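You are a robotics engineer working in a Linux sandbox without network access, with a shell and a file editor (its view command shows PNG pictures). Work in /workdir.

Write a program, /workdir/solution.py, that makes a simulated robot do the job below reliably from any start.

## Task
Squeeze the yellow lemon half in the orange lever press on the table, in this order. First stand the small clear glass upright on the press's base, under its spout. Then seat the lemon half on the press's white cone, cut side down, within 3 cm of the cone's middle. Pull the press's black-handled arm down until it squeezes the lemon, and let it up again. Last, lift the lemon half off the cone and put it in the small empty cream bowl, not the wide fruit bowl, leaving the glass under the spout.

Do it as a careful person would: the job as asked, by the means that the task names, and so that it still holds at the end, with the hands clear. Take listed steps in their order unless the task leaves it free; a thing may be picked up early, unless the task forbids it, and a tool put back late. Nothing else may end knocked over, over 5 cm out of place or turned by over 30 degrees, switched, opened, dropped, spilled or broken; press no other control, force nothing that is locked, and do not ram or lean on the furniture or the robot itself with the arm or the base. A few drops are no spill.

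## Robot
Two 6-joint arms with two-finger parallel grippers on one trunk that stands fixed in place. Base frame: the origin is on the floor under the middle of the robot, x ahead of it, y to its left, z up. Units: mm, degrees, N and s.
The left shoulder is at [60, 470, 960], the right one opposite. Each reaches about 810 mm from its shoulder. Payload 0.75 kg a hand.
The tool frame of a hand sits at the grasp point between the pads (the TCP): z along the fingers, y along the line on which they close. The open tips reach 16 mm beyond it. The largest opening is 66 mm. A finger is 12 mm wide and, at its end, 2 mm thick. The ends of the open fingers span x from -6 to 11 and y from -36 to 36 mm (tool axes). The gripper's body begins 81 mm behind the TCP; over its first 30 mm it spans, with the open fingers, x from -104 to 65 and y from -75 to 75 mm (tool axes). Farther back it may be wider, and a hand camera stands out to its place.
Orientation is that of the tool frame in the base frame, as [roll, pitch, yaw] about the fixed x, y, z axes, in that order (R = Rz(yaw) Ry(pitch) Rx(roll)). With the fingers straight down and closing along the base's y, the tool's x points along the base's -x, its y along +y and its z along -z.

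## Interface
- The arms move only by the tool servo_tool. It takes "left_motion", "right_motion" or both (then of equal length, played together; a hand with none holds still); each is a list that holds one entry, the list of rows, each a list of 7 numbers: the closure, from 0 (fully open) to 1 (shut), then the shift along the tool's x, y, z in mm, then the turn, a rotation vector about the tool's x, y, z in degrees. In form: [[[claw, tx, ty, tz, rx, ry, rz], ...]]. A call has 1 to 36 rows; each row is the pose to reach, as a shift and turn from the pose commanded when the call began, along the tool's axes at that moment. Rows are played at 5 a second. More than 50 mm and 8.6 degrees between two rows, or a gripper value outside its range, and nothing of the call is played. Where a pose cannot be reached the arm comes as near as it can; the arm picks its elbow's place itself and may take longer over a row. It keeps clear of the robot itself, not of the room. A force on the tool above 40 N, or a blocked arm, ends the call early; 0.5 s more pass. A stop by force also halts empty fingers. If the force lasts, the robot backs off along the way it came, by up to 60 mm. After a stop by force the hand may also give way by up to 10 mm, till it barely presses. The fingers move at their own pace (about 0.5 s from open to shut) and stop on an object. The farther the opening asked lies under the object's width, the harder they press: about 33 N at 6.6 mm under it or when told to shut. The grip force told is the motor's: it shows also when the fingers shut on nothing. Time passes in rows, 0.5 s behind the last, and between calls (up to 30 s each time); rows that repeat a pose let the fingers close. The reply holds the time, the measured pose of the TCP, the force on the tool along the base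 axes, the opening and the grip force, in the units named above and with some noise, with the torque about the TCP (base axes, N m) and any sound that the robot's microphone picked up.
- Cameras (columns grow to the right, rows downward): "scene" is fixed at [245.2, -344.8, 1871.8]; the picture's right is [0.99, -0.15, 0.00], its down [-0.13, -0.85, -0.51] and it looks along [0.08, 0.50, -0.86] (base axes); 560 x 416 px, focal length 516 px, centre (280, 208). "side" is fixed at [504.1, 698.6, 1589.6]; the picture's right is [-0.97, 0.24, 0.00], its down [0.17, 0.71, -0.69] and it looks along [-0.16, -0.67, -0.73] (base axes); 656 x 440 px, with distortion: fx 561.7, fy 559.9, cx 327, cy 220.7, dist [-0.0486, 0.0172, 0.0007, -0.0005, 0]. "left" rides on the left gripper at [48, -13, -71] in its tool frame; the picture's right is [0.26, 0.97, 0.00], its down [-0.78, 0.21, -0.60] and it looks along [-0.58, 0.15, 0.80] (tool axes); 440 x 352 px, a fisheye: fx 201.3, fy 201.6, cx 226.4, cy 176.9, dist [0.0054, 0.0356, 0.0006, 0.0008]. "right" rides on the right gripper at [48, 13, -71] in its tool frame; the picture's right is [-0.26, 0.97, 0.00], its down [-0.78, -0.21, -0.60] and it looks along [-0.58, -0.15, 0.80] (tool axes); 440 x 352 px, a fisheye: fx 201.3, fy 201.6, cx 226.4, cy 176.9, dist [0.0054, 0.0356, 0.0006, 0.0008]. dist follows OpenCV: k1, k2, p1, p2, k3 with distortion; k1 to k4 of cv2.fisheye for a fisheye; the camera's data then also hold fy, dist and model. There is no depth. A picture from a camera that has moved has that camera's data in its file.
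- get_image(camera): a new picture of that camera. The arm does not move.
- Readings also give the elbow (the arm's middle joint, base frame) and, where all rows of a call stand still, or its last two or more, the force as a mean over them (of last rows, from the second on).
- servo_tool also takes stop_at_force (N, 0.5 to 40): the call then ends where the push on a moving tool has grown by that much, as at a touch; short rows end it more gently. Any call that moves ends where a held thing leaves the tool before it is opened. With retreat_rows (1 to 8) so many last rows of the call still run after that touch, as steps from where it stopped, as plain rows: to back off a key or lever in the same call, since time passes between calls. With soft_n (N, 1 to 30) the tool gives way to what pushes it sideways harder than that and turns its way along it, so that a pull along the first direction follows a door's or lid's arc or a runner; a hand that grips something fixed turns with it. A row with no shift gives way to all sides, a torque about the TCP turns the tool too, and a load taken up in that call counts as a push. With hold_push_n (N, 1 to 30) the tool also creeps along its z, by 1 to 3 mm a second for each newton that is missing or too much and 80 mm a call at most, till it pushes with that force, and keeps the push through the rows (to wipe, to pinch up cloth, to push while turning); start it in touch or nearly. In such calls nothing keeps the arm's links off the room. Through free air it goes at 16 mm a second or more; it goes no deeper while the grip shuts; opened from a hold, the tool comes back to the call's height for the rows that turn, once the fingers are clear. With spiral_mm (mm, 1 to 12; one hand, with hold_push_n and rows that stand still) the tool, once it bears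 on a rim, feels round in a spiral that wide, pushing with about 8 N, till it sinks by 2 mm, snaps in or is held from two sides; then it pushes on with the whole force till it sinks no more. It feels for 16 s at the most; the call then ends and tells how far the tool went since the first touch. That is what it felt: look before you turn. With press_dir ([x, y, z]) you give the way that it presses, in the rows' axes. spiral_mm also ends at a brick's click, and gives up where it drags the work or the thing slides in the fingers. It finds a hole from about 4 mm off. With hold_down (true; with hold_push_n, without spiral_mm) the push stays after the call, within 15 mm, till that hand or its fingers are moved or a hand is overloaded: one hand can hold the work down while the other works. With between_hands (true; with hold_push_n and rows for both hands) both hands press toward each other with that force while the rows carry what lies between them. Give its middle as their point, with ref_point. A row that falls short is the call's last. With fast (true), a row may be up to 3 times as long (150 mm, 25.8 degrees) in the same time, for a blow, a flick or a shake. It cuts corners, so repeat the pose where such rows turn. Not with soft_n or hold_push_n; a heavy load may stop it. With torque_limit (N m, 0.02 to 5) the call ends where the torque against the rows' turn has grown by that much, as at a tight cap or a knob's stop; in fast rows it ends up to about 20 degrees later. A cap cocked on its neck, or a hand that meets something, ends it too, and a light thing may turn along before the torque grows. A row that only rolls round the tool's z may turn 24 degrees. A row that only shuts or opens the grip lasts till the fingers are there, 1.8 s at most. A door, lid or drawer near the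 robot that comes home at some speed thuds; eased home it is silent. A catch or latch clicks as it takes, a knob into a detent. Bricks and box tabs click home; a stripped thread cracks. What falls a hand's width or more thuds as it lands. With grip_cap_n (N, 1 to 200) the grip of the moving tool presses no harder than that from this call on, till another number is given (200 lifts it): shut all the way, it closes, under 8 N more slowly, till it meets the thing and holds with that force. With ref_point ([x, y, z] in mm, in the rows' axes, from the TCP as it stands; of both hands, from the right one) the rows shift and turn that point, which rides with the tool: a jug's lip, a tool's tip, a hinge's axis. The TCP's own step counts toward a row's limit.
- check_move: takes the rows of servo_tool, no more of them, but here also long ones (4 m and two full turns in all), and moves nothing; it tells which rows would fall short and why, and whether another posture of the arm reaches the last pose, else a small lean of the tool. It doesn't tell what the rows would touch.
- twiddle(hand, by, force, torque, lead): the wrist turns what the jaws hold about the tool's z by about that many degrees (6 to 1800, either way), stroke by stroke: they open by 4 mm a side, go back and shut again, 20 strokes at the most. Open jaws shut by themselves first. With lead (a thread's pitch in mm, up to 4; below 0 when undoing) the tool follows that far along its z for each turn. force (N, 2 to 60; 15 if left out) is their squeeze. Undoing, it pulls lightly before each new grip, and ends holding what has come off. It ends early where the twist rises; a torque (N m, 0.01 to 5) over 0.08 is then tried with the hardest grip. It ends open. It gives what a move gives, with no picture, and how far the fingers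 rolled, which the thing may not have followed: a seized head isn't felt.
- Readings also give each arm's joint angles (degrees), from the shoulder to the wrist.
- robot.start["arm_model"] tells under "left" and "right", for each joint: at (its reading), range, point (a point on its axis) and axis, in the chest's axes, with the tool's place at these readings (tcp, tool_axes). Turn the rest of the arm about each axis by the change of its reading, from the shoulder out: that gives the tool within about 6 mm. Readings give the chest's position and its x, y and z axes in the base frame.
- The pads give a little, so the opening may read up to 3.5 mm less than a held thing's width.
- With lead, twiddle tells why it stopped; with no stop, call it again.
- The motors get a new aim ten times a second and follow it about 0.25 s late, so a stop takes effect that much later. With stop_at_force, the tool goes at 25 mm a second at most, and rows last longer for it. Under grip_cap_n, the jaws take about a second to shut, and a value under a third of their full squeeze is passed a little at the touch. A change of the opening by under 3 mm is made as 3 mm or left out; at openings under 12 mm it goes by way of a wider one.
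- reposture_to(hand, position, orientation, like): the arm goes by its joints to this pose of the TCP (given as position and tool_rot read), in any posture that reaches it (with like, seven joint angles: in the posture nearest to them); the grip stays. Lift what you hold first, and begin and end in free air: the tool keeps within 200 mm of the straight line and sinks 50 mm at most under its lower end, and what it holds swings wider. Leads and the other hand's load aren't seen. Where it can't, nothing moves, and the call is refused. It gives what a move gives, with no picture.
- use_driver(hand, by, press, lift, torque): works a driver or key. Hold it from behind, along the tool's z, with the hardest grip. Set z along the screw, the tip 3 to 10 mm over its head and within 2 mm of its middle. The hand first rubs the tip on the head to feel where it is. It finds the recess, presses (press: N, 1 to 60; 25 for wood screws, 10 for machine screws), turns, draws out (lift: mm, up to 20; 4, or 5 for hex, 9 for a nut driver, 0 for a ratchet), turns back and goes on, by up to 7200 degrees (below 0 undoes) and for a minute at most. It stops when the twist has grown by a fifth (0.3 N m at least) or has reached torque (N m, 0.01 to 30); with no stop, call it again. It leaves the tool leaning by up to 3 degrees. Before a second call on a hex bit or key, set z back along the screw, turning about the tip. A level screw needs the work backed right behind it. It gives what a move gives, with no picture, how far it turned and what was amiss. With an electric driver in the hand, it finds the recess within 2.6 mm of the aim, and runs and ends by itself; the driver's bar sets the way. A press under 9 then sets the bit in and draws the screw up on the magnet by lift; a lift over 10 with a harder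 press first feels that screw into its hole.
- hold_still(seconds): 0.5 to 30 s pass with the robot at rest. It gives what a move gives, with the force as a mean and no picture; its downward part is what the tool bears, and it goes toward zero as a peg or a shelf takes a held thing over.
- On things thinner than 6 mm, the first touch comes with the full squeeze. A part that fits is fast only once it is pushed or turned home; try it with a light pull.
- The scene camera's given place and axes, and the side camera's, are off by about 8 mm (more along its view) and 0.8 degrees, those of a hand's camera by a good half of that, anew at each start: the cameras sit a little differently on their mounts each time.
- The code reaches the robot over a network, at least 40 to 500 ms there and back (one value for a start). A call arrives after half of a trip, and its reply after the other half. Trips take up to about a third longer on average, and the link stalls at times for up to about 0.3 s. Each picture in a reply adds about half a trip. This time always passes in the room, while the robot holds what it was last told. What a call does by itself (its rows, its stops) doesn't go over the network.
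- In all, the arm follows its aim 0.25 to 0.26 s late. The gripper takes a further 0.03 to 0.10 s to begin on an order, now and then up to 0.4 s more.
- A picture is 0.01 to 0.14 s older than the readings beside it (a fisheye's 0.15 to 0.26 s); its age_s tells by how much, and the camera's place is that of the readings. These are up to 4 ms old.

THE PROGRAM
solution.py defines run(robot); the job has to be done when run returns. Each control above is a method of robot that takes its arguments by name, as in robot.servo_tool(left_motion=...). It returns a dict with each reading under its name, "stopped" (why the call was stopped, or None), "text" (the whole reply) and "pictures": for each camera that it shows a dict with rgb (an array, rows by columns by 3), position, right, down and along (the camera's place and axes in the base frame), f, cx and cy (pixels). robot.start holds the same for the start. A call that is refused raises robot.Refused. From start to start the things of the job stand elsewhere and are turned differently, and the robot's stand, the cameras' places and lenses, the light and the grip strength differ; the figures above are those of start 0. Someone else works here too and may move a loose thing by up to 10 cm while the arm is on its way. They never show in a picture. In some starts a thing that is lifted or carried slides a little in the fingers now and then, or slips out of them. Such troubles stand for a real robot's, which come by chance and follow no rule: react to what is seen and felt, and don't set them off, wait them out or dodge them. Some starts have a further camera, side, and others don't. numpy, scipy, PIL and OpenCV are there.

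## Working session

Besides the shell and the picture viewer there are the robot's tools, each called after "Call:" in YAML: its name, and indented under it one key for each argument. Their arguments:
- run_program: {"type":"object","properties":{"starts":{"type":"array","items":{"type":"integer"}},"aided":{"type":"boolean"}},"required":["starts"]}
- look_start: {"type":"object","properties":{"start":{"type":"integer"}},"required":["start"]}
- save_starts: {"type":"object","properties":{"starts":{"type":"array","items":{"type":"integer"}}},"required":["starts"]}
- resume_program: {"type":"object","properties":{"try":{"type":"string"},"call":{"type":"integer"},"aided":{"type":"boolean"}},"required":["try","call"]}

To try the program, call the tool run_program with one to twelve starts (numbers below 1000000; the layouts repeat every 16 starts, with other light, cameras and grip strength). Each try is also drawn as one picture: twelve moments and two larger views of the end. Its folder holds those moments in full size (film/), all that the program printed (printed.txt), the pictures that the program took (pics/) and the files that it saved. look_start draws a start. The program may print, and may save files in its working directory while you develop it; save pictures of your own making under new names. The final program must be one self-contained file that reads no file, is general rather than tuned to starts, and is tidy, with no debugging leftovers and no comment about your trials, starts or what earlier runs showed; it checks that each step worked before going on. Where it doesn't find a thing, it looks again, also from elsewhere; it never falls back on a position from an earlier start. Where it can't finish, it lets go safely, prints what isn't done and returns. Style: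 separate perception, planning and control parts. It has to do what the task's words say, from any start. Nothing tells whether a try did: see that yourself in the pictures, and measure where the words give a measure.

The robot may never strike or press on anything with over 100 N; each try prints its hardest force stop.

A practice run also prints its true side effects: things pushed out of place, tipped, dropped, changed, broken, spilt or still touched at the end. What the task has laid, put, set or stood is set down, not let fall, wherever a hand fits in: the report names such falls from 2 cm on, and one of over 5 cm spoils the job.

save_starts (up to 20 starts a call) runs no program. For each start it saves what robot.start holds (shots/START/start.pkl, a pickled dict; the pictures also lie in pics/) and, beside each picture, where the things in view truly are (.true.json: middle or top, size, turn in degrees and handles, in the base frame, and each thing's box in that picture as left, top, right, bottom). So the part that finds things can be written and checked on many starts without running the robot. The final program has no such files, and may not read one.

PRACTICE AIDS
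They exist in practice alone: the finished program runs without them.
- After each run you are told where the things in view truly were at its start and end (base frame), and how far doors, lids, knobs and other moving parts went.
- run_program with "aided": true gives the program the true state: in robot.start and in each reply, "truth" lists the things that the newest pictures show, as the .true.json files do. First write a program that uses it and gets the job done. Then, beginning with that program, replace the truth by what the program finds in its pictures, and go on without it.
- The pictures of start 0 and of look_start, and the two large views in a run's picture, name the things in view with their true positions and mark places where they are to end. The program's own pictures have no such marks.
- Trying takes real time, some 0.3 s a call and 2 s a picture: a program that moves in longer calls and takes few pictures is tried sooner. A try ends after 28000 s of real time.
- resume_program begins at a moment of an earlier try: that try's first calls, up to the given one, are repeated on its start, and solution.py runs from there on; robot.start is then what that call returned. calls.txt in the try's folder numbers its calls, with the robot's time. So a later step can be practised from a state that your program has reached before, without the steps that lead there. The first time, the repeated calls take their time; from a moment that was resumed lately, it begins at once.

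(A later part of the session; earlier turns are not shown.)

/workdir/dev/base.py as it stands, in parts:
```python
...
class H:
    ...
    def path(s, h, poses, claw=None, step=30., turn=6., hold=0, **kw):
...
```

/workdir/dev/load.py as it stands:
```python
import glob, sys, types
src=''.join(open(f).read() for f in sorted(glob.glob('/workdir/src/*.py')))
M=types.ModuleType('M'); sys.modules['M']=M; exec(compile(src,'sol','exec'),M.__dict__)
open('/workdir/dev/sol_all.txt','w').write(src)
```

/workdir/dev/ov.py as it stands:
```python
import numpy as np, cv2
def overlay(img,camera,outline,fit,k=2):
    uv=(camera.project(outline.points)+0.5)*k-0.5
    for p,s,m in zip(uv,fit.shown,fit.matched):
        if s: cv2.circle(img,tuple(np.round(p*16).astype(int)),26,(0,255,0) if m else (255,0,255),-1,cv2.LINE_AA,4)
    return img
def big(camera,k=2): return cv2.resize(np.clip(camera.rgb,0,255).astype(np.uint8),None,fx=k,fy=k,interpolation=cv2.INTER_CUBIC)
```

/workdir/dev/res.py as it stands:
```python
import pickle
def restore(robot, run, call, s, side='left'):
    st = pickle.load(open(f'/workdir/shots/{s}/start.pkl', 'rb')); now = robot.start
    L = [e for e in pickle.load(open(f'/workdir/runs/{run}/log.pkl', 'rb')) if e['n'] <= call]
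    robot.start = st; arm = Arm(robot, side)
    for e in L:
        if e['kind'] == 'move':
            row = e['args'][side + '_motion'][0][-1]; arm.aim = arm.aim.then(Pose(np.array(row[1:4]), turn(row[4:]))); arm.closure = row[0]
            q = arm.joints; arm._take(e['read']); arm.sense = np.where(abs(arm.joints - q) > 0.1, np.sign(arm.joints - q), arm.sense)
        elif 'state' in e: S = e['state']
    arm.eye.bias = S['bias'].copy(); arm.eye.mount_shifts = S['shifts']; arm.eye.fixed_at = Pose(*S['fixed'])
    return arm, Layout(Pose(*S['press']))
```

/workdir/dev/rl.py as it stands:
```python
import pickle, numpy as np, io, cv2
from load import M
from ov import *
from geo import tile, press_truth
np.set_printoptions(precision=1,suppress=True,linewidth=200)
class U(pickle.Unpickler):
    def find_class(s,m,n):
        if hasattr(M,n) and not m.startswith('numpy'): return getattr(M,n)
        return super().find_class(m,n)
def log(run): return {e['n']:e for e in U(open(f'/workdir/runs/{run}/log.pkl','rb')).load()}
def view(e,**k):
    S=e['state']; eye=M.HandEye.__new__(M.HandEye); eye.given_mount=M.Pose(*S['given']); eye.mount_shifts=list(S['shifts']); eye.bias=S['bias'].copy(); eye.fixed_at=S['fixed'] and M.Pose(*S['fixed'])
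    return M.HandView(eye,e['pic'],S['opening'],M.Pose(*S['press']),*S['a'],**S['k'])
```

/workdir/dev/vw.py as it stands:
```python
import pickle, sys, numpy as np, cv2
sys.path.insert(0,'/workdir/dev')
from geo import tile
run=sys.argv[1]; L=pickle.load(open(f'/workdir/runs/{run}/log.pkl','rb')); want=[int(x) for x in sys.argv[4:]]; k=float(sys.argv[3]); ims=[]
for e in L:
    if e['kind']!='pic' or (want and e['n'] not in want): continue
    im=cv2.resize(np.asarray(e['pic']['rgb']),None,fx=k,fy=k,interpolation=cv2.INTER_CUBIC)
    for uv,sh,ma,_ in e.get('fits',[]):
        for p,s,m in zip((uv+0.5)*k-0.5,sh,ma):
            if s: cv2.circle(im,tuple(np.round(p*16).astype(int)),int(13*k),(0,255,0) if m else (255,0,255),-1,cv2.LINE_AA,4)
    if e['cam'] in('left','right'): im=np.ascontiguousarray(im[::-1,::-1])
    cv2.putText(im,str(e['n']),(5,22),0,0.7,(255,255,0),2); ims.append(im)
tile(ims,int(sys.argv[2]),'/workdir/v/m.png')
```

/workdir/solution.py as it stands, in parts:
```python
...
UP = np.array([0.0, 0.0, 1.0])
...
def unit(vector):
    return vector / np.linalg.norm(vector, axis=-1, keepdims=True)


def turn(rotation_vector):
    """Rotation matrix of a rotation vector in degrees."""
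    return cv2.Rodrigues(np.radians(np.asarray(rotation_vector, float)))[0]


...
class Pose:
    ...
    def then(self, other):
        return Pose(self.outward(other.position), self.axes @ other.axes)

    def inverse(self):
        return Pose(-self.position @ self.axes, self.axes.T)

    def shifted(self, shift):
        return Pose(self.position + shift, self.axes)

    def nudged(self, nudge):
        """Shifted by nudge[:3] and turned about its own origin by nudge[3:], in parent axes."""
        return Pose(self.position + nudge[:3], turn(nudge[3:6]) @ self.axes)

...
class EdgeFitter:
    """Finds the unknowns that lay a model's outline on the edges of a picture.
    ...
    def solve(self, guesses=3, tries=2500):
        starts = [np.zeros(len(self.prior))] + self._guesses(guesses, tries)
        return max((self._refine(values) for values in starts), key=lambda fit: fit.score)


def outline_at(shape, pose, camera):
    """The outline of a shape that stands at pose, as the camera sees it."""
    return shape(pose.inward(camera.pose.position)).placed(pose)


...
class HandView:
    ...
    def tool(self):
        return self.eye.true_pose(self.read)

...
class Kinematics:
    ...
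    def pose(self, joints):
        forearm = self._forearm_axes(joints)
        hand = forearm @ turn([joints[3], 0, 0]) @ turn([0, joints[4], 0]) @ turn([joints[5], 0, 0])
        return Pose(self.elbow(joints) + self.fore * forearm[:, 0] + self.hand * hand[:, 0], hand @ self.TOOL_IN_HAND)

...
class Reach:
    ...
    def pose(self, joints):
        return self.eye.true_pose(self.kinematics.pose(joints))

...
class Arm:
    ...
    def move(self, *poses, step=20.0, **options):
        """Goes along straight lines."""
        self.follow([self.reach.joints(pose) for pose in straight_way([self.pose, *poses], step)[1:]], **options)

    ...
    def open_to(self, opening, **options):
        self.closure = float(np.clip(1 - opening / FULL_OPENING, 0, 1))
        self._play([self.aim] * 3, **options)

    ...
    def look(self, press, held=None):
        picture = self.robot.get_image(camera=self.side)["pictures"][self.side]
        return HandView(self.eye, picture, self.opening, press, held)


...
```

```bash
cd /workdir; cut -c1-230 runs/008_start1/printed.txt | head -75; python3 dev/vw.py 008_start1 4 1.05
```

```text
fwd [86.7 49.9 -0. ]
  #1 view press=True 23/24 bias=[-14.9  11.3  -0.3  -3.3   1.3   0.2] mount=[-0.1 -0.  -1.5] tool=[523.9 159.8 955.1]
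   TRUTH start {'centre': [539.0, 151.0, 951.0], 'tilt': 5} -0.0 seen fwd/left/up [ 1.9  0.5 -0.4] lean fwd/left [-2.6  2.6] support 18.49 31 32
  #2 t=113.7 l rows=4 p=[538.4, 147.5, 967.9] F=[-16.4, 18.5, -3.0] w=56.2 gf=15.4  
  #3 t=115.4 l rows=3 p=[539.0, 148.0, 962.0] F=[2.4, -3.0, 5.7] w=56.2 gf=15.0  
  #4 t=117.3 l rows=5 p=[540.6, 147.2, 953.5] F=[7.6, -11.0, 11.1] w=56.0 gf=14.6  
  #5 view press=True 23/24 bias=[-15.3  10.7   1.8  -3.2   1.1   0.2] mount=[-0.1 -0.  -1.5] tool=[525.4 157.4 954.4]
   TRUTH down {'centre': [542.0, 149.0, 949.0], 'tilt': 0} 2.0 seen fwd/left/up [ 1.6 -1.3 -1.1] lean fwd/left [ 1.4 -0.2] support 17.92 28 32
  #6 t=120.6 l rows=6 p=[542.1, 138.4, 964.6] F=[-18.0, 24.0, -3.0] w=56.0 gf=15.4  
  #7 t=122.1 l rows=3 p=[543.0, 139.8, 955.7] F=[2.8, -3.8, 3.9] w=56.0 gf=15.0  
  #8 t=124.6 l rows=5 p=[544.1, 140.3, 952.3] F=[8.1, -12.0, 11.2] w=55.6 gf=16.0  
  #9 view press=True 23/23 bias=[-14.7  11.2   1.   -3.3   0.8   0.2] mount=[-0.1 -0.  -1.5] tool=[529.5 151.3 952.9]
   TRUTH down {'centre': [547.0, 144.0, 948.0], 'tilt': 13} 1.9 seen fwd/left/up [ 2.9 -5.3 -1.4] lean fwd/left [  4.7 -12.2] support 18.47 24 30
  #10 t=127.8 l rows=6 p=[543.5, 133.1, 962.9] F=[-20.0, 26.8, -1.4] w=55.2 gf=14.7  
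  #11 t=129.7 l rows=4 p=[544.3, 132.3, 950.5] F=[16.7, -21.6, 6.0] w=55.2 gf=14.6  
  #12 t=131.5 l rows=4 p=[544.4, 132.1, 948.5] F=[14.5, -21.5, 9.8] w=55.2 gf=15.2  
  #13 view press=True 21/23 bias=[-13.7  12.    1.2  -3.1   0.8   0.2] mount=[-0.1 -0.  -1.5] tool=[530.6 143.6 948.8]
   TRUTH down {'centre': [548.0, 137.0, 944.0], 'tilt': 24} 2.4 seen fwd/left/up [ 1.2 -8.9 -3.7] lean fwd/left [  0.2 -23.9] support 17.65 25 30
  #14 t=135.5 l rows=11 p=[531.1, 151.1, 967.2] F=[13.4, -19.7, -3.7] w=55.2 gf=14.9  
  #15 t=137.3 l rows=4 p=[531.5, 152.2, 961.3] F=[0.9, -4.0, 5.1] w=55.2 gf=15.2  
  #16 t=139.4 l rows=6 p=[532.9, 152.2, 954.6] F=[-0.1, -2.5, 10.8] w=55.2 gf=15.3  
  #17 view press=True 26/28 bias=[-15.2  11.8  -0.4  -3.6   1.4   0.4] mount=[-0.1 -0.  -1.5] tool=[517.6 163.5 953.3]
   TRUTH down {'centre': [535.0, 156.0, 949.0], 'tilt': 13} 0.7 seen fwd/left/up [ 0.7  4.4 -0.9] lean fwd/left [-0.8 13. ] support 18.60 24 30
  #18 t=142.8 l rows=6 p=[528.4, 157.3, 965.6] F=[12.5, -17.2, -4.5] w=55.2 gf=14.9  
  #19 t=144.5 l rows=4 p=[528.8, 157.6, 959.2] F=[0.2, -2.2, 4.5] w=55.2 gf=14.8  
  #20 t=146.4 l rows=5 p=[530.7, 157.5, 952.1] F=[-2.5, -2.2, 9.9] w=55.2 gf=15.0  
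  #21 view press=True 31/32 bias=[-15.8  11.8  -0.3  -3.6   1.6   0.3] mount=[-0.1 -0.  -1.5] tool=[515.2 169.  951. ]
   TRUTH down {'centre': [533.0, 161.0, 947.0], 'tilt': 25} 0.5 seen fwd/left/up [ 1.6  7.  -2.6] lean fwd/left [-0.7 24.3] support 17.84 21 30
  #22 t=150.5 l rows=10 p=[546.4, 149.9, 964.4] F=[-21.5, 20.6, -4.7] w=55.2 gf=14.5  
  #23 t=151.9 l rows=2 p=[549.7, 150.6, 961.4] F=[-1.7, 0.7, 4.3] w=55.2 gf=15.2  
  #24 t=154.3 l rows=5 p=[551.4, 152.1, 952.3] F=[-1.2, 2.6, 6.3] w=54.4 gf=15.9  
  #25 view press=True 26/27 bias=[-14.5  10.1   0.7  -3.3   1.    0.3] mount=[-0.1 -0.  -1.5] tool=[536.9 161.8 952.3]
   TRUTH down {'centre': [556.0, 156.0, 945.0], 'tilt': 34} 0.0 seen fwd/left/up [ 8.1 -3.6 -4.9] lean fwd/left [18.4 -0.4] support 15.99 13 30
  #26 t=157.9 l rows=7 p=[536.5, 146.8, 964.1] F=[16.3, -17.7, -3.0] w=54.2 gf=15.1  
  #27 t=159.4 l rows=3 p=[536.1, 145.8, 959.2] F=[2.2, -2.3, 5.0] w=54.2 gf=14.8  
  #28 t=161.3 l rows=5 p=[537.5, 145.6, 956.0] F=[3.8, -5.5, 10.8] w=54.0 gf=14.9  
  #29 view press=True 26/26 bias=[-14.6  11.4   0.2  -3.5   1.3   0.6] mount=[-0.1 -0.  -1.5] tool=[522.6 156.7 955.1]
   TRUTH down {'centre': [543.0, 151.0, 950.0], 'tilt': 11} 1.2 seen fwd/left/up [ 0.8 -0.4 -0.5] lean fwd/left [-0.6  0.1] support 18.52 12 30
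  #30 t=163.7 l rows=2 p=[536.7, 144.6, 957.5] F=[-13.6, 18.9, -0.9] w=54.0 gf=15.3  
  #31 view press=True 25/26 bias=[-14.6  11.7  -1.1  -3.5   1.3   0.6] mount=[-0.1 -0.  -1.5] tool=[521.9 155.7 955.6]
   TRUTH eased {'centre': [542.0, 150.0, 951.0], 'tilt': 11} -0.0 seen fwd/left/up [-0.8 -0.8 -0.2] lean fwd/left [ 0.4 -0.7] support 18.84 13 30
  #32 t=167.5 l rows=3 p=[536.6, 144.1, 957.5] F=[-6.4, 7.8, -1.9] w=66.0 gf=0.1  
  #33 view press=False 5/25 bias=[-14.6  11.7  -1.1  -3.5   1.3   0.6] mount=[-0.1 -0.  -1.5] tool=[521.7 155.  955.6]
   TRUTH open {'centre': [512.0, 117.0, 929.0], 'tilt': 34} -0.0 seen fwd/left/up [ 0.1 -0.6  1. ] lean fwd/left [ 0.2 -0.1] support 20.03 1 30
  #34 t=170.8 l rows=6 p=[510.7, 134.0, 987.9] F=[15.0, -20.1, -0.9] w=66.0 gf=0.0  
  #35 t=174.1 l rows=3 p=[510.2, 135.0, 987.3] F=[6.7, -8.5, -4.1] w=0.0 gf=18.8  
  #36 view press=True 23/39 bias=[-14.1  12.3   0.3  -3.5   1.4   0.3] mount=[-0.1 -0.  -1.5] tool=[495.8 146.8 987.3]
  #37 t=177.9 l rows=9 p=[537.2, 145.1, 968.1] F=[-16.1, 17.4, -1.8] w=0.0 gf=19.0  
  #38 t=179.7 l rows=4 p=[536.7, 147.2, 956.6] F=[1.0, -3.2, 5.3] w=0.0 gf=18.6  
  #39 view press=False 9/26 bias=[-14.1  12.3   0.3  -3.5   1.4   0.3] mount=[-0.1 -0.  -1.5] tool=[522.6 159.  956.3]
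  #40 t=182.6 l rows=5 p=[540.3, 147.5, 953.1] F=[4.6, -6.5, 11.3] w=0.0 gf=18.9  
PROBE 0 [ 3.2 -1.2  0.3]
  #41 t=184.5 l rows=5 p=[538.4, 145.5, 952.7] F=[-1.1, 2.3, 9.7] w=0.0 gf=18.8  
PROBE 3 [ 0.6 -2.  -0.1]
  #42 t=186.4 l rows=5 p=[536.4, 143.6, 950.3] F=[-2.0, 4.2, 10.3] w=0.0 gf=18.8  
PROBE 6 [-2.  -2.7 -2.5]
  #43 t=188.5 l rows=5 p=[535.7, 142.4, 950.5] F=[10.7, -10.1, 14.1] w=0.0 gf=19.0  
PROBE 9 [-3.1 -3.5 -2.2]
  #44 t=190.7 l rows=6 p=[535.3, 142.5, 950.4] F=[18.4, -16.9, 16.3] w=0.0 gf=18.5  
PROBE 12 [-3.3 -3.2 -2.3]
  #45 t=193.0 l rows=7 p=[534.8, 142.6, 950.8] F=[19.7, -16.4, 16.2] w=0.0 gf=18.9  
PROBE 15 [-3.5 -2.9 -1.8]
  #46 t=195.5 l rows=8 p=[534.3, 142.5, 950.9] F=[14.7, -9.1, 15.3] w=0.0 gf=18.5  
PROBE 18 [-4.  -2.8 -1.7]
  #47 t=198.3 l rows=9 p=[533.2, 142.6, 950.9] F=[19.2, -11.0, 17.5] w=0.0 gf=19.0  
PROBE 22 [-4.8 -2.2 -1.7]
  #48 t=201.3 l rows=10 p=[532.3, 143.1, 951.0] F=[23.5, -13.9, 20.1] w=0.0 gf=19.0  
PROBE 26 [-5.3 -1.4 -1.6]
  #49 t=204.6 l rows=11 p=[531.5, 143.7, 951.0] F=[18.0, -3.8, 19.9] w=0.0 gf=18.8  
PROBE 31 [-5.6 -0.5 -1.5]
  #50 t=208.2 l rows=13 p=[531.1, 144.7, 950.7] F=[26.7, -11.3, 25.2] w=0.0 gf=18.7  
PROBE 36 [-5.3  0.5 -1.8]
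  #51 t=210.4 l rows=6 p=[530.9, 143.5, 976.5] F=[0.7, 0.0, -8.6] w=0.0 gf=18.4  
  #52 t=212.7 l rows=7 p=[537.4, 148.1, 964.2] F=[-15.7, 15.5, -0.2] w=0.0 gf=18.8  
  #53 t=214.3 l rows=3 p=[538.5, 146.0, 959.1] F=[2.8, -3.3, 6.2] w=0.0 gf=18.9  
```

View /workdir/v/m.png

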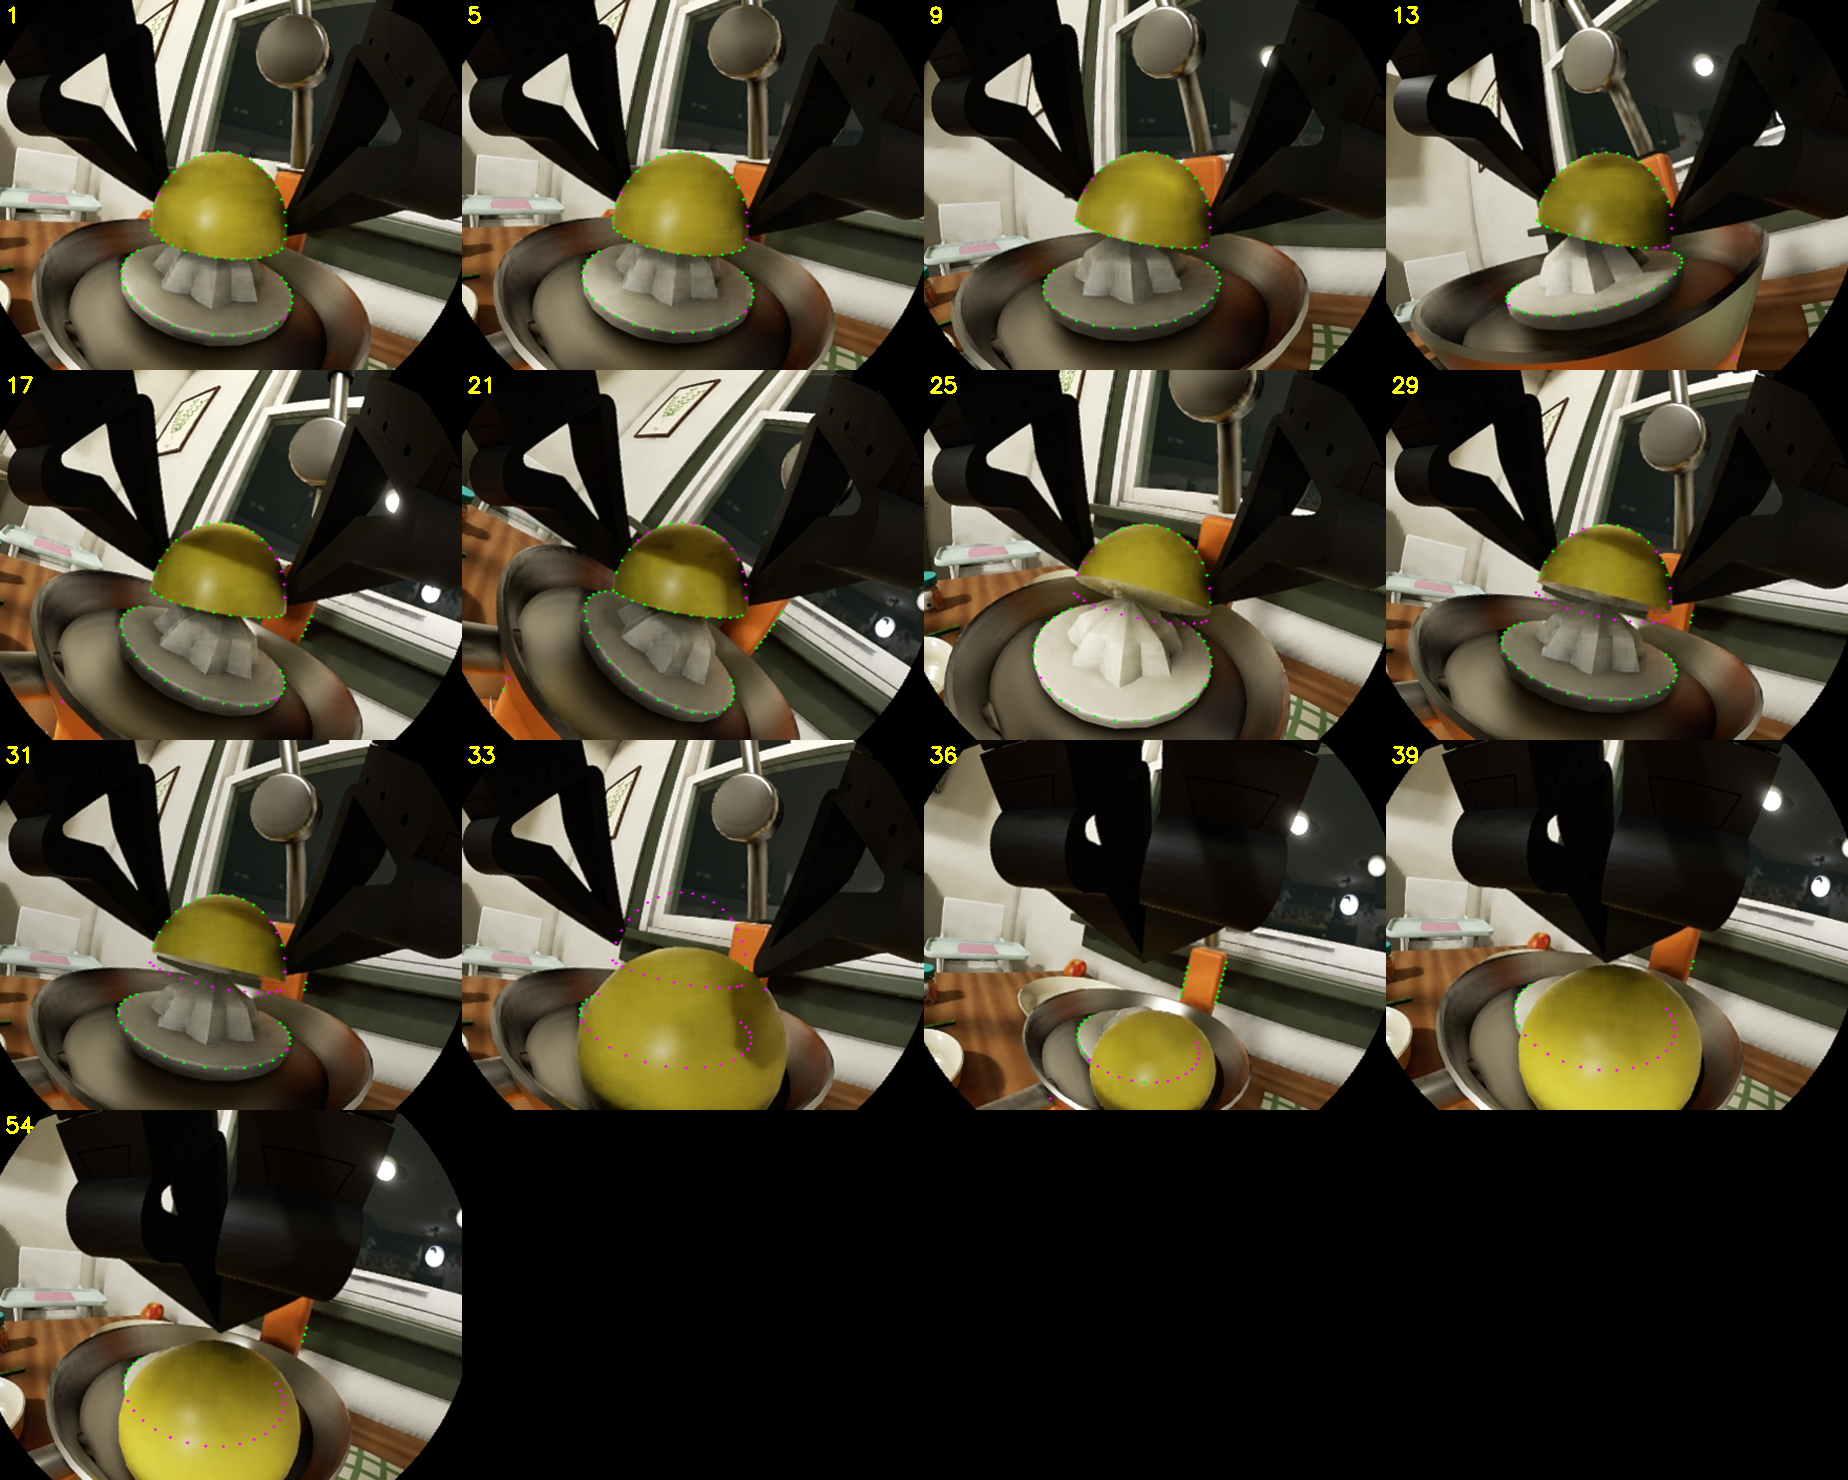

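```bash
cd /workdir; cat > dev/xc.py <<'E'
class Rig:
    def __init__(s, robot):
        s.robot = robot; s.arm, s.lay = restore(robot, '005_start1', 50, 1)
        s.base = s.arm.pose; s.fwd = unit(np.cross(s.base.axes[:, 1], UP)); s.left = np.cross(UP, s.fwd)
        s.held = Pose(np.array([9.8, .3, 17.3]), s.base.axes.T)
    def tr(s, tag):
        arm, lay, fwd, left = s.arm, s.lay, s.fwd, s.left
        v = arm.look(lay.press, (np.array([0., 0, 8]), 34)); t = s.robot.truth['lemon half']; cam = v.camera
        p = v.tool.then(s.held)
        P = lambda x: p.nudged(np.r_[x[:3], x[3] * left + x[4] * fwd])
        f = EdgeFitter(lambda x: (cam, outline_at(lemon_outline, P(x), cam)), [3, 3, 3, 6, 5]).solve(); L = P(f.values); d = L.position - lay.cone; n = L.axes[:, 2]
        if f.matched.sum() > 18: s.held = v.tool.inverse().then(L)
        print('   TRUTH', tag, {k: t[k] for k in ('centre', 'tilt')}, s.robot.truth['reamer cone']['now'], 'seen fwd/left/up', np.array([d @ fwd, d @ left, d[2]]), 'lean fwd/left', np.degrees(np.arcsin([n @ fwd, n @ left])), 'support %.2f' % ((d + 19 * UP) @ n), f.matched.sum(), f.shown.sum())
        return L
E
cat > dev/x5.py <<'E'
def run(robot):
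    R = Rig(robot); arm, lay, fwd, left = R.arm, R.lay, R.fwd, R.left
    R.tr('start')
    A = turn(33 * fwd); n = A @ UP; down = A @ -left
    goal = lambda: Pose(lay.cone + 5 * down + 0.5 * n, A).then(R.held.inverse())
    arm.move(arm.pose.shifted(10 * UP), goal().shifted(14 * UP), step=8); R.tr('above')
    arm.move(goal().shifted(5 * UP), step=4)
    arm.move(goal().shifted(-3 * UP), step=4, touching=True); R.tr('down')
    arm.move(goal().shifted(-6 * UP), step=4, touching=True); R.tr('down')
    arm.move(arm.pose, step=4, touching=True); R.tr('eased')
    arm.open_to(61); R.tr('open')
    arm.open_to(66); R.tr('open')
    robot.hold_still(seconds=4); R.tr('later')
    for k in range(4):
        arm.move(arm.pose.then(Pose(-7 * UP)), step=3); R.tr('back')
    robot.hold_still(seconds=10); R.tr('later')
E
cat src/*.py dev/res.py dev/xc.py dev/x5.py dev/dbg.py > solution.py
```

```text
(no output)
```

Call:
resume_program:
  try: "005_start1"
  call: 50
  aided: true

```text
start 1: the program crashed; ended at 112 s after 1 calls; force stops 0; side effects: lemon half is still touched; picture: runs/009_start1/film.png
truly, at the start (base frame, mm): juice glass middle [481.0, 16.0, 790.0], turned -41.0 degrees; juice spout stand top [423.0, 150.0, 760.0], turned -90.0 degrees; lemon half middle [307.0, -32.0, 763.0], turned -4.0 degrees; citrus press middle [501.0, 150.0, 858.0], turned -90.0 degrees; citrus press arm middle [578.0, 150.0, 1098.0], turned to -0.0 degrees (shut 0.0, open 78.0); dessert bowl middle [385.0, 321.0, 771.0], turned -103.0 degrees; carrot baby food jar lid middle [380.0, 560.0, 808.0], turned -90.0 degrees; carrot baby food jar middle [380.0, 560.0, 778.0], turned -90.0 degrees; toddler spoon middle [380.0, 450.0, 748.0], turned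 102.0 degrees
truly, at the end (base frame, mm): juice glass middle [441.0, 151.0, 806.0], turned -28.0 degrees; juice spout stand top [423.0, 150.0, 760.0], turned -90.0 degrees; lemon half middle [539.0, 151.0, 951.0], turned 111.0 degrees; citrus press middle [501.0, 150.0, 858.0], turned -90.0 degrees; citrus press arm middle [578.0, 150.0, 1098.0], turned to -0.0 degrees (shut 0.0, open 78.0); dessert bowl middle [385.0, 321.0, 771.0], turned -103.0 degrees; reamer cone middle [540.0, 150.0, 914.0], slid to -0.0 (shut 0.0, open 4.0); citrus press cord middle [661.0, 159.0, 760.0]; citrus press plug middle [740.0, 180.0, 759.0], turned -91.0 degrees; apple middle [676.0, 400.0, 784.0], turned 90.0 degrees; fruit bowl middle [680.0, 400.0, 773.0], turned 90.0 degrees; letter block middle [380.0, -110.0, 765.0], turned 124.0 degrees; place mat middle [660.0, -119.0, 746.0], its own corners [[793.0, -277.0, 746.0], [778.0, 41.0, 746.0], [535.0, 36.0, 746.0], [550.0, -282.0, 746.0]], 100% lying open; crayon middle [601.0, -169.0, 752.0], turned 87.0 degrees; toddler spoon middle [380.0, 450.0, 748.0], turned 102.0 degrees; letter block middle [405.0, -175.0, 765.0], turned 107.0 degrees
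truly, parts that move: citrus press arm turns from 0 (shut) to 78 (open) degrees: -0 at the start, -0 to -0 on the way, -0 at the end; reamer cone slides from 0 (shut) to 4 (open) mm: -0 at the start, -0 to -0 on the way, -0 at the end
  #1 view press=True 23/24 bias=[-14.9  11.3  -0.3  -3.3   1.3   0.2] mount=[-0.1 -0.  -1.5] tool=[523.9 159.8 955.1]
   TRUTH start {'centre': [539.0, 151.0, 951.0], 'tilt': 5} -0.0 seen fwd/left/up [ 2.   0.6 -0.4] lean fwd/left [-2.7  2.5] support 18.46 30 32
cpu 1.0
Traceback (most recent call last):
  File "solution.py", line 1225, in run
    try: _run(Spy(robot))
         ~~~~^^^^^^^^^^^^
  File "solution.py", line 1168, in run
    arm.move(arm.pose.shifted(10 * UP), goal().shifted(14 * UP), step=8); R.tr('above')
    ~~~~~~~~^^^^^^^^^^^^^^^^^^^^^^^^^^^^^^^^^^^^^^^^^^^^^^^^^^^^^^^^^^^^
  File "solution.py", line 1108, in move
    self.follow([self.reach.joints(pose) for pose in straight_way([self.pose, *poses], step)[1:]], **options)
    ~~~~~~~~~~~^^^^^^^^^^^^^^^^^^^^^^^^^^^^^^^^^^^^^^^^^^^^^^^^^^^^^^^^^^^^^^^^^^^^^^^^^^^^^^^^^^^^^^^^^^^^^^
  File "solution.py", line 1096, in follow
    raise Trouble("a pose is out of reach")
<run_path>.Trouble: a pose is out of reach
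```

```bash
cd /workdir; sed -i 's/A = turn(33 \* fwd); n = A @ UP; down = A @ -left/A = turn(-33 * fwd); n = A @ UP; down = A @ left/' dev/x5.py; cat src/*.py dev/res.py dev/xc.py dev/x5.py dev/dbg.py > solution.py
```

```text
(no output)
```

Call:
resume_program:
  try: "005_start1"
  call: 50
  aided: true

```text
start 1: the program ran to its end; ended at 160 s after 26 calls; force stops 0; side effects: none; picture: runs/010_start1/film.png
truly, at the start (base frame, mm): juice glass middle [481.0, 16.0, 790.0], turned -41.0 degrees; juice spout stand top [423.0, 150.0, 760.0], turned -90.0 degrees; lemon half middle [307.0, -32.0, 763.0], turned -4.0 degrees; citrus press middle [501.0, 150.0, 858.0], turned -90.0 degrees; citrus press arm middle [578.0, 150.0, 1098.0], turned to -0.0 degrees (shut 0.0, open 78.0); dessert bowl middle [385.0, 321.0, 771.0], turned -103.0 degrees; carrot baby food jar lid middle [380.0, 560.0, 808.0], turned -90.0 degrees; carrot baby food jar middle [380.0, 560.0, 778.0], turned -90.0 degrees; toddler spoon middle [380.0, 450.0, 748.0], turned 102.0 degrees
truly, at the end (base frame, mm): juice glass middle [441.0, 151.0, 806.0], turned -28.0 degrees; juice spout stand top [423.0, 150.0, 760.0], turned -90.0 degrees; lemon half middle [524.0, 165.0, 942.0], turned 100.0 degrees; citrus press middle [501.0, 150.0, 858.0], turned -90.0 degrees; citrus press arm middle [578.0, 150.0, 1098.0], turned to -0.0 degrees (shut 0.0, open 78.0); dessert bowl middle [385.0, 321.0, 771.0], turned -103.0 degrees; reamer cone middle [540.0, 150.0, 914.0], slid to -0.0 (shut 0.0, open 4.0); citrus press cord middle [661.0, 159.0, 760.0]; citrus press plug middle [740.0, 180.0, 759.0], turned -91.0 degrees; apple middle [676.0,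 400.0, 784.0], turned 90.0 degrees; letter block middle [380.0, -110.0, 765.0], turned 124.0 degrees; fruit bowl middle [680.0, 400.0, 773.0], turned 90.0 degrees; toddler spoon middle [380.0, 450.0, 748.0], turned 102.0 degrees; place mat middle [660.0, -119.0, 746.0], its own corners [[793.0, -277.0, 746.0], [778.0, 41.0, 746.0], [535.0, 36.0, 746.0], [550.0, -282.0, 746.0]], 100% lying open; letter block middle [405.0, -175.0, 765.0], turned 107.0 degrees; crayon middle [601.0, -169.0, 752.0], turned 87.0 degrees
truly, parts that move: citrus press arm turns from 0 (shut) to 78 (open) degrees: -0 at the start, -0 to -0 on the way, -0 at the end; reamer cone slides from 0 (shut) to 4 (open) mm: -0 at the start, -0 to 0.8 on the way, -0 at the end
   0.7  -3.4   1.7   0.4] mount=[-0.1 -0.  -1.5] tool=[515.6 171.8 948.8]
   TRUTH open {'centre': [526.0, 164.0, 944.0], 'tilt': 39} -0.0 seen fwd/left/up [-5.   8.1 -3.6] lean fwd/left [-3.3 39.1] support 17.32 24 31
  #13 t=130.3 l rows=3 p=[531.2, 160.8, 947.8] F=[-2.2, 4.1, 3.0] w=66.0 gf=0.1  
  #14 view press=False 19/30 bias=[-16.1  11.6   0.7  -3.4   1.7   0.4] mount=[-0.1 -0.  -1.5] tool=[514.8 171.8 947.6]
   TRUTH open {'centre': [525.0, 164.0, 943.0], 'tilt': 34} -0.0 seen fwd/left/up [-6.  10.6 -5.2] lean fwd/left [-2.8 34.1] support 17.65 20 32
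  #15 view press=True 20/29 bias=[-15.9  11.6   0.3  -3.4   1.7   0.4] mount=[-0.1 -0.  -1.5] tool=[514.8 171.6 947. ]
   TRUTH later {'centre': [525.0, 164.0, 943.0], 'tilt': 34} -0.0 seen fwd/left/up [-5.5 10.4 -6.2] lean fwd/left [-1.5 34. ] support 16.54 26 32
  #16 t=139.2 l rows=4 p=[526.1, 160.6, 952.9] F=[12.8, -11.8, -5.9] w=66.0 gf=0.1  
  #17 view press=True 21/32 bias=[-15.7  11.7   0.2  -3.3   1.7   0.4] mount=[-0.1 -0.  -1.5] tool=[509.9 171.8 952.7]
   TRUTH back {'centre': [525.0, 165.0, 942.0], 'tilt': 34} -0.0 seen fwd/left/up [-6.2 11.  -6.4] lean fwd/left [-0.7 34.1] support 16.67 23 32
  #18 t=141.9 l rows=4 p=[520.1, 160.5, 958.1] F=[12.0, -11.7, -4.9] w=66.0 gf=0.1  
  #19 view press=True 24/35 bias=[-16.   11.5   0.2  -3.3   1.7   0.4] mount=[-0.1 -0.  -1.5] tool=[504.1 171.8 957.8]
   TRUTH back {'centre': [524.0, 165.0, 942.0], 'tilt': 34} -0.0 seen fwd/left/up [-7.3 10.8 -6.6] lean fwd/left [ 0.2 34.2] support 16.26 27 32
  #20 t=144.7 l rows=4 p=[513.7, 159.2, 961.5] F=[12.3, -13.0, -5.6] w=66.0 gf=0.0  
  #21 view press=True 22/35 bias=[-15.8  11.5   0.2  -3.3   1.7   0.4] mount=[-0.1 -0.  -1.5] tool=[497.7 170.2 961.1]
   TRUTH back {'centre': [524.0, 165.0, 942.0], 'tilt': 34} -0.0 seen fwd/left/up [-8.  10.7 -6.5] lean fwd/left [ 1.2 34.2] support 16.14 27 32
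  #22 t=147.5 l rows=4 p=[508.2, 158.9, 964.5] F=[12.9, -13.2, -5.1] w=66.0 gf=0.0  
  #23 view press=True 23/38 bias=[-15.5  11.4  -0.1  -3.4   1.6   0.5] mount=[-0.1 -0.  -1.5] tool=[492.6 170.1 963.8]
   TRUTH back {'centre': [524.0, 165.0, 942.0], 'tilt': 34} -0.0 seen fwd/left/up [-7.5 10.6 -6.7] lean fwd/left [ 0.3 34.4] support 16.08 30 32
  #24 view press=True 25/39 bias=[-15.3  11.7  -0.3  -3.4   1.6   0.5] mount=[-0.1 -0.  -1.5] tool=[491.4 170.7 965. ]
   TRUTH later {'centre': [524.0, 165.0, 942.0], 'tilt': 34} -0.0 seen fwd/left/up [-6.3 10.6 -6.9] lean fwd/left [-1.  34.3] support 16.11 29 32
cpu 6.1
```

```bash
cd /workdir; cut -c1-230 runs/010_start1/printed.txt | head -24; python3 dev/vw.py 010_start1 4 1.05
```

```text
  #1 view press=True 23/24 bias=[-14.9  11.3  -0.3  -3.3   1.3   0.2] mount=[-0.1 -0.  -1.5] tool=[523.9 159.8 955.1]
   TRUTH start {'centre': [539.0, 151.0, 951.0], 'tilt': 5} -0.0 seen fwd/left/up [ 1.9  0.5 -0.4] lean fwd/left [-2.6  2.6] support 18.49 31 32
  #2 t=114.8 l rows=10 p=[531.3, 160.2, 968.0] F=[12.4, -16.2, -3.9] w=56.2 gf=15.5  
  #3 view press=True 35/37 bias=[-15.6  11.5   0.8  -3.3   1.7   0.3] mount=[-0.1 -0.  -1.5] tool=[515.6 171.2 968.2]
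   TRUTH above {'centre': [532.0, 162.0, 964.0], 'tilt': 33} -0.0 seen fwd/left/up [-0.   5.2 14.6] lean fwd/left [-0.3 32.5] support 31.16 26 32
  #4 t=117.7 l rows=5 p=[532.1, 160.3, 956.6] F=[0.6, -3.5, 5.2] w=56.2 gf=15.2  
  #5 t=119.4 l rows=4 p=[532.5, 160.2, 950.8] F=[0.6, -1.9, 8.4] w=56.0 gf=14.8  
  #6 view press=True 23/30 bias=[-16.1  11.4   0.5  -3.4   1.7   0.4] mount=[-0.1 -0.  -1.5] tool=[516.3 171.2 951. ]
   TRUTH down {'centre': [533.0, 162.0, 946.0], 'tilt': 34} 0.3 seen fwd/left/up [ 0.6  4.6 -2.3] lean fwd/left [-0.5 33.5] support 16.48 26 32
  #7 t=122.4 l rows=3 p=[532.5, 160.4, 950.4] F=[-5.5, 6.2, 8.9] w=56.0 gf=15.6  
  #8 view press=True 23/30 bias=[-16.2  11.3   1.   -3.4   1.6   0.4] mount=[-0.1 -0.  -1.5] tool=[516.2 171.4 950.8]
   TRUTH down {'centre': [532.0, 162.0, 946.0], 'tilt': 34} 0.7 seen fwd/left/up [ 0.7  4.9 -2.4] lean fwd/left [-0.5 33.4] support 16.51 25 32
  #9 t=124.8 l rows=2 p=[532.6, 160.8, 950.1] F=[0.5, -0.6, 5.8] w=56.0 gf=15.2  
  #10 view press=True 24/30 bias=[-16.2  11.3   1.   -3.5   1.6   0.4] mount=[-0.1 -0.  -1.5] tool=[516.3 171.6 950.6]
   TRUTH eased {'centre': [532.0, 162.0, 946.0], 'tilt': 33} 0.8 seen fwd/left/up [ 0.8  4.9 -2.8] lean fwd/left [-0.2 33.3] support 16.26 26 32
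  #11 t=127.6 l rows=3 p=[532.0, 160.7, 949.1] F=[0.7, -2.6, 5.9] w=61.2 gf=0.3  
  #12 view press=True 21/31 bias=[-16.1  11.6   0.7  -3.4   1.7   0.4] mount=[-0.1 -0.  -1.5] tool=[515.6 171.8 948.8]
   TRUTH open {'centre': [526.0, 164.0, 944.0], 'tilt': 39} -0.0 seen fwd/left/up [-5.   8.1 -3.6] lean fwd/left [-3.3 39.1] support 17.32 24 31
  #13 t=130.3 l rows=3 p=[531.2, 160.8, 947.8] F=[-2.2, 4.1, 3.0] w=66.0 gf=0.1  
  #14 view press=False 19/30 bias=[-16.1  11.6   0.7  -3.4   1.7   0.4] mount=[-0.1 -0.  -1.5] tool=[514.8 171.8 947.6]
   TRUTH open {'centre': [525.0, 164.0, 943.0], 'tilt': 34} -0.0 seen fwd/left/up [-6.  10.6 -5.2] lean fwd/left [-2.8 34.1] support 17.65 20 32
  #15 view press=True 20/29 bias=[-15.9  11.6   0.3  -3.4   1.7   0.4] mount=[-0.1 -0.  -1.5] tool=[514.8 171.6 947. ]
   TRUTH later {'centre': [525.0, 164.0, 943.0], 'tilt': 34} -0.0 seen fwd/left/up [-5.5 10.4 -6.2] lean fwd/left [-1.5 34. ] support 16.54 26 32
  #16 t=139.2 l rows=4 p=[526.1, 160.6, 952.9] F=[12.8, -11.8, -5.9] w=66.0 gf=0.1  
```

View /workdir/v/m.png

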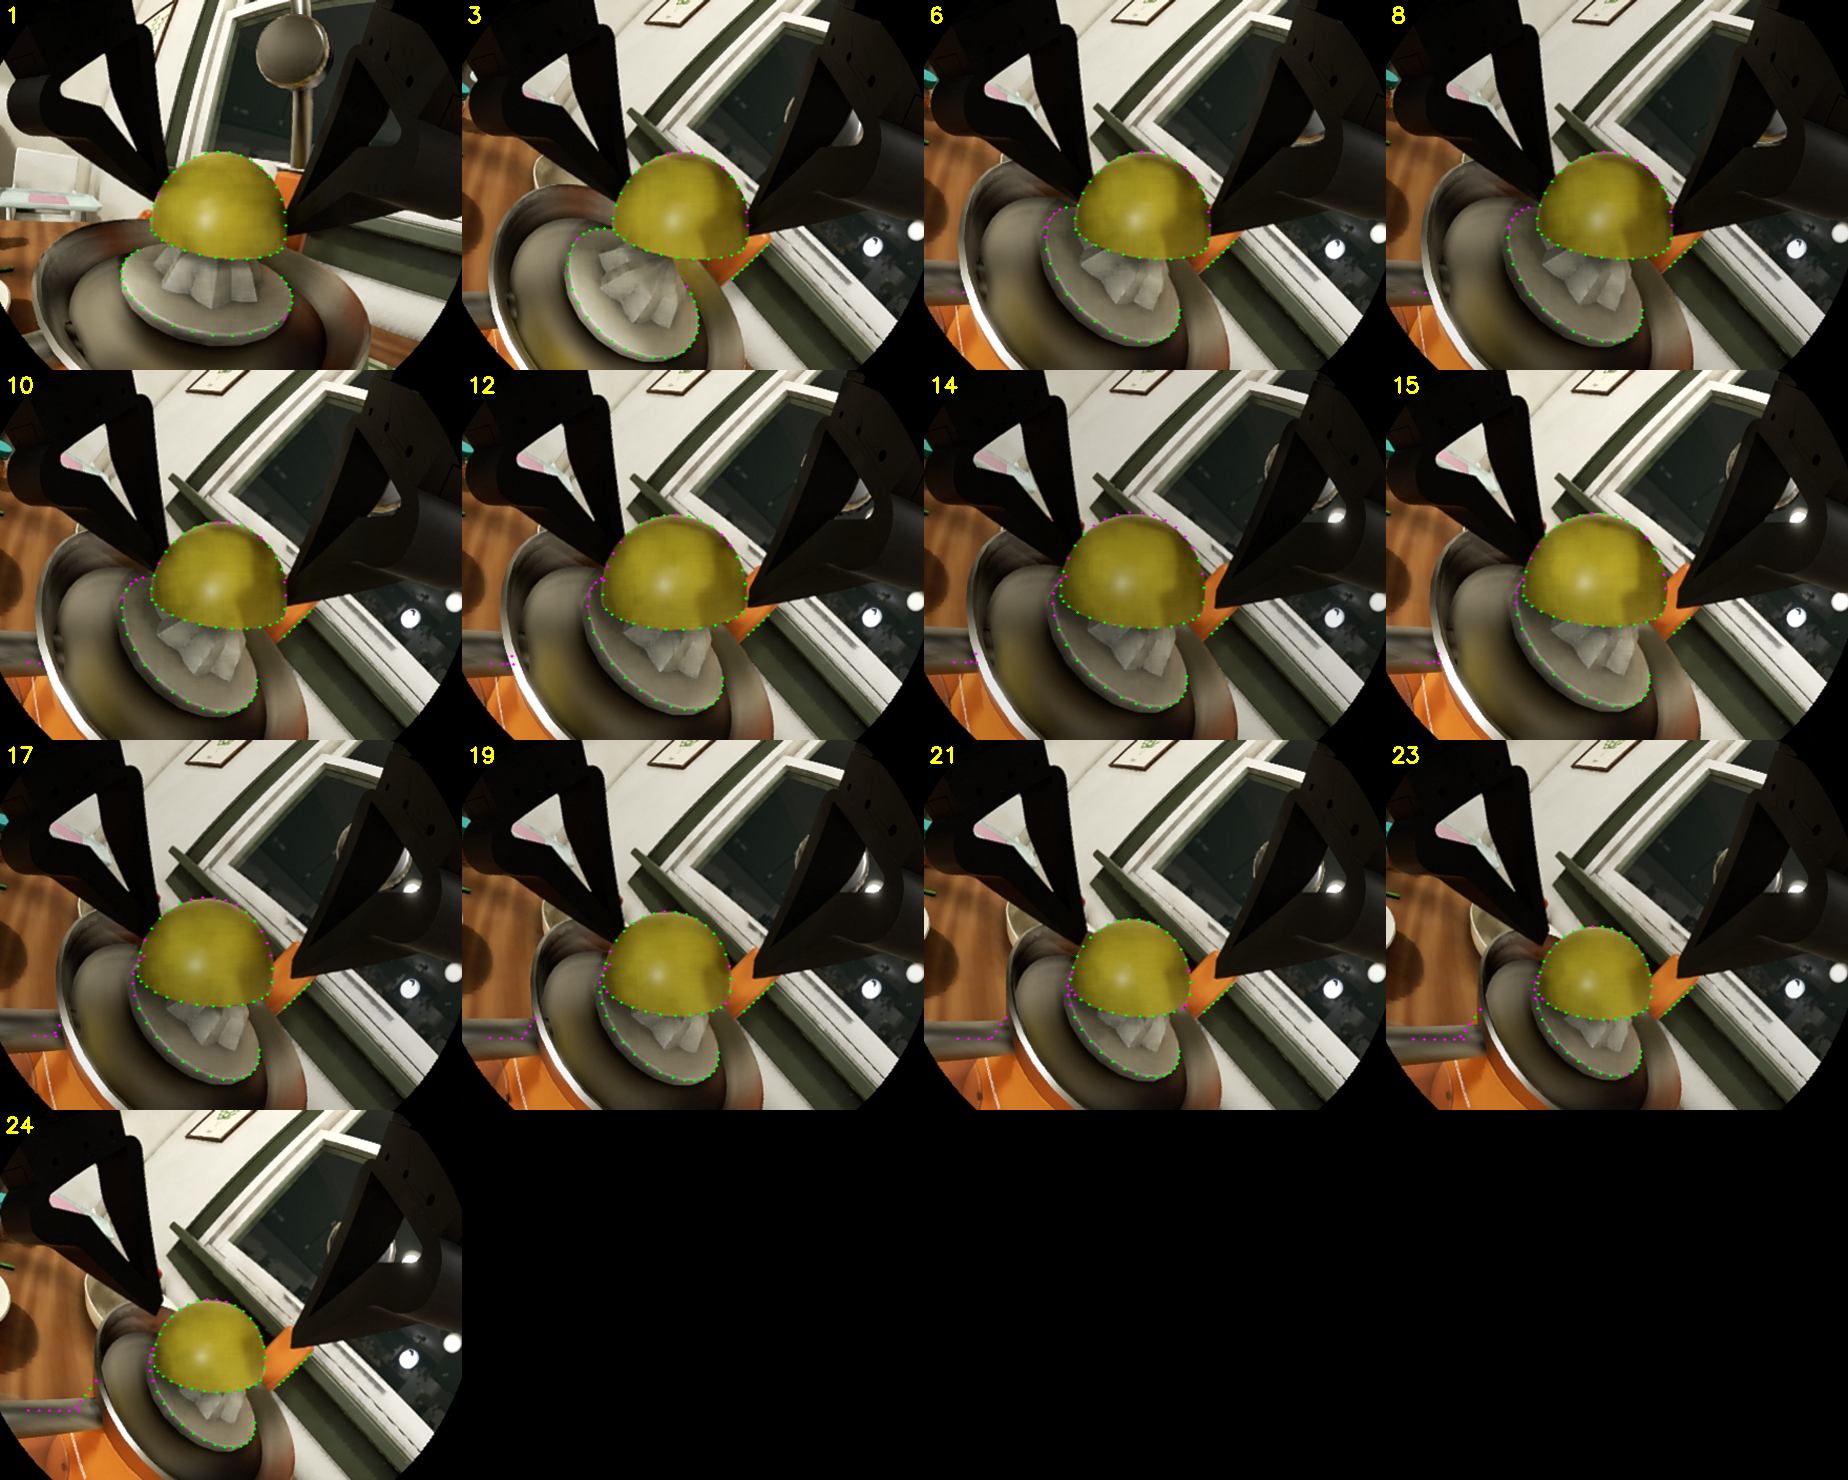

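```bash
cd /workdir; python3 - <<'E'
import sys; sys.path.insert(0,'dev')
from rl import *
ims=[]
for run,n,box in (('006_start1',4,(100,190,300,335)),('010_start1',3,(90,190,290,335)),('008_start1',25,(90,190,290,335)),('008_start1',31,(100,190,300,335))):
    im=np.asarray(log(run)[n]['pic']['rgb'])[::-1,::-1]
    x0,y0,x1,y1=box
    ims.append(cv2.resize(im[y0:y1,x0:x1],None,fx=4.8,fy=4.8,interpolation=cv2.INTER_CUBIC))
cv2.imwrite('v/m.png',np.vstack([np.hstack(ims[:2]),np.hstack(ims[2:])])[...,::-1])
E
```

```text
(no output)
```

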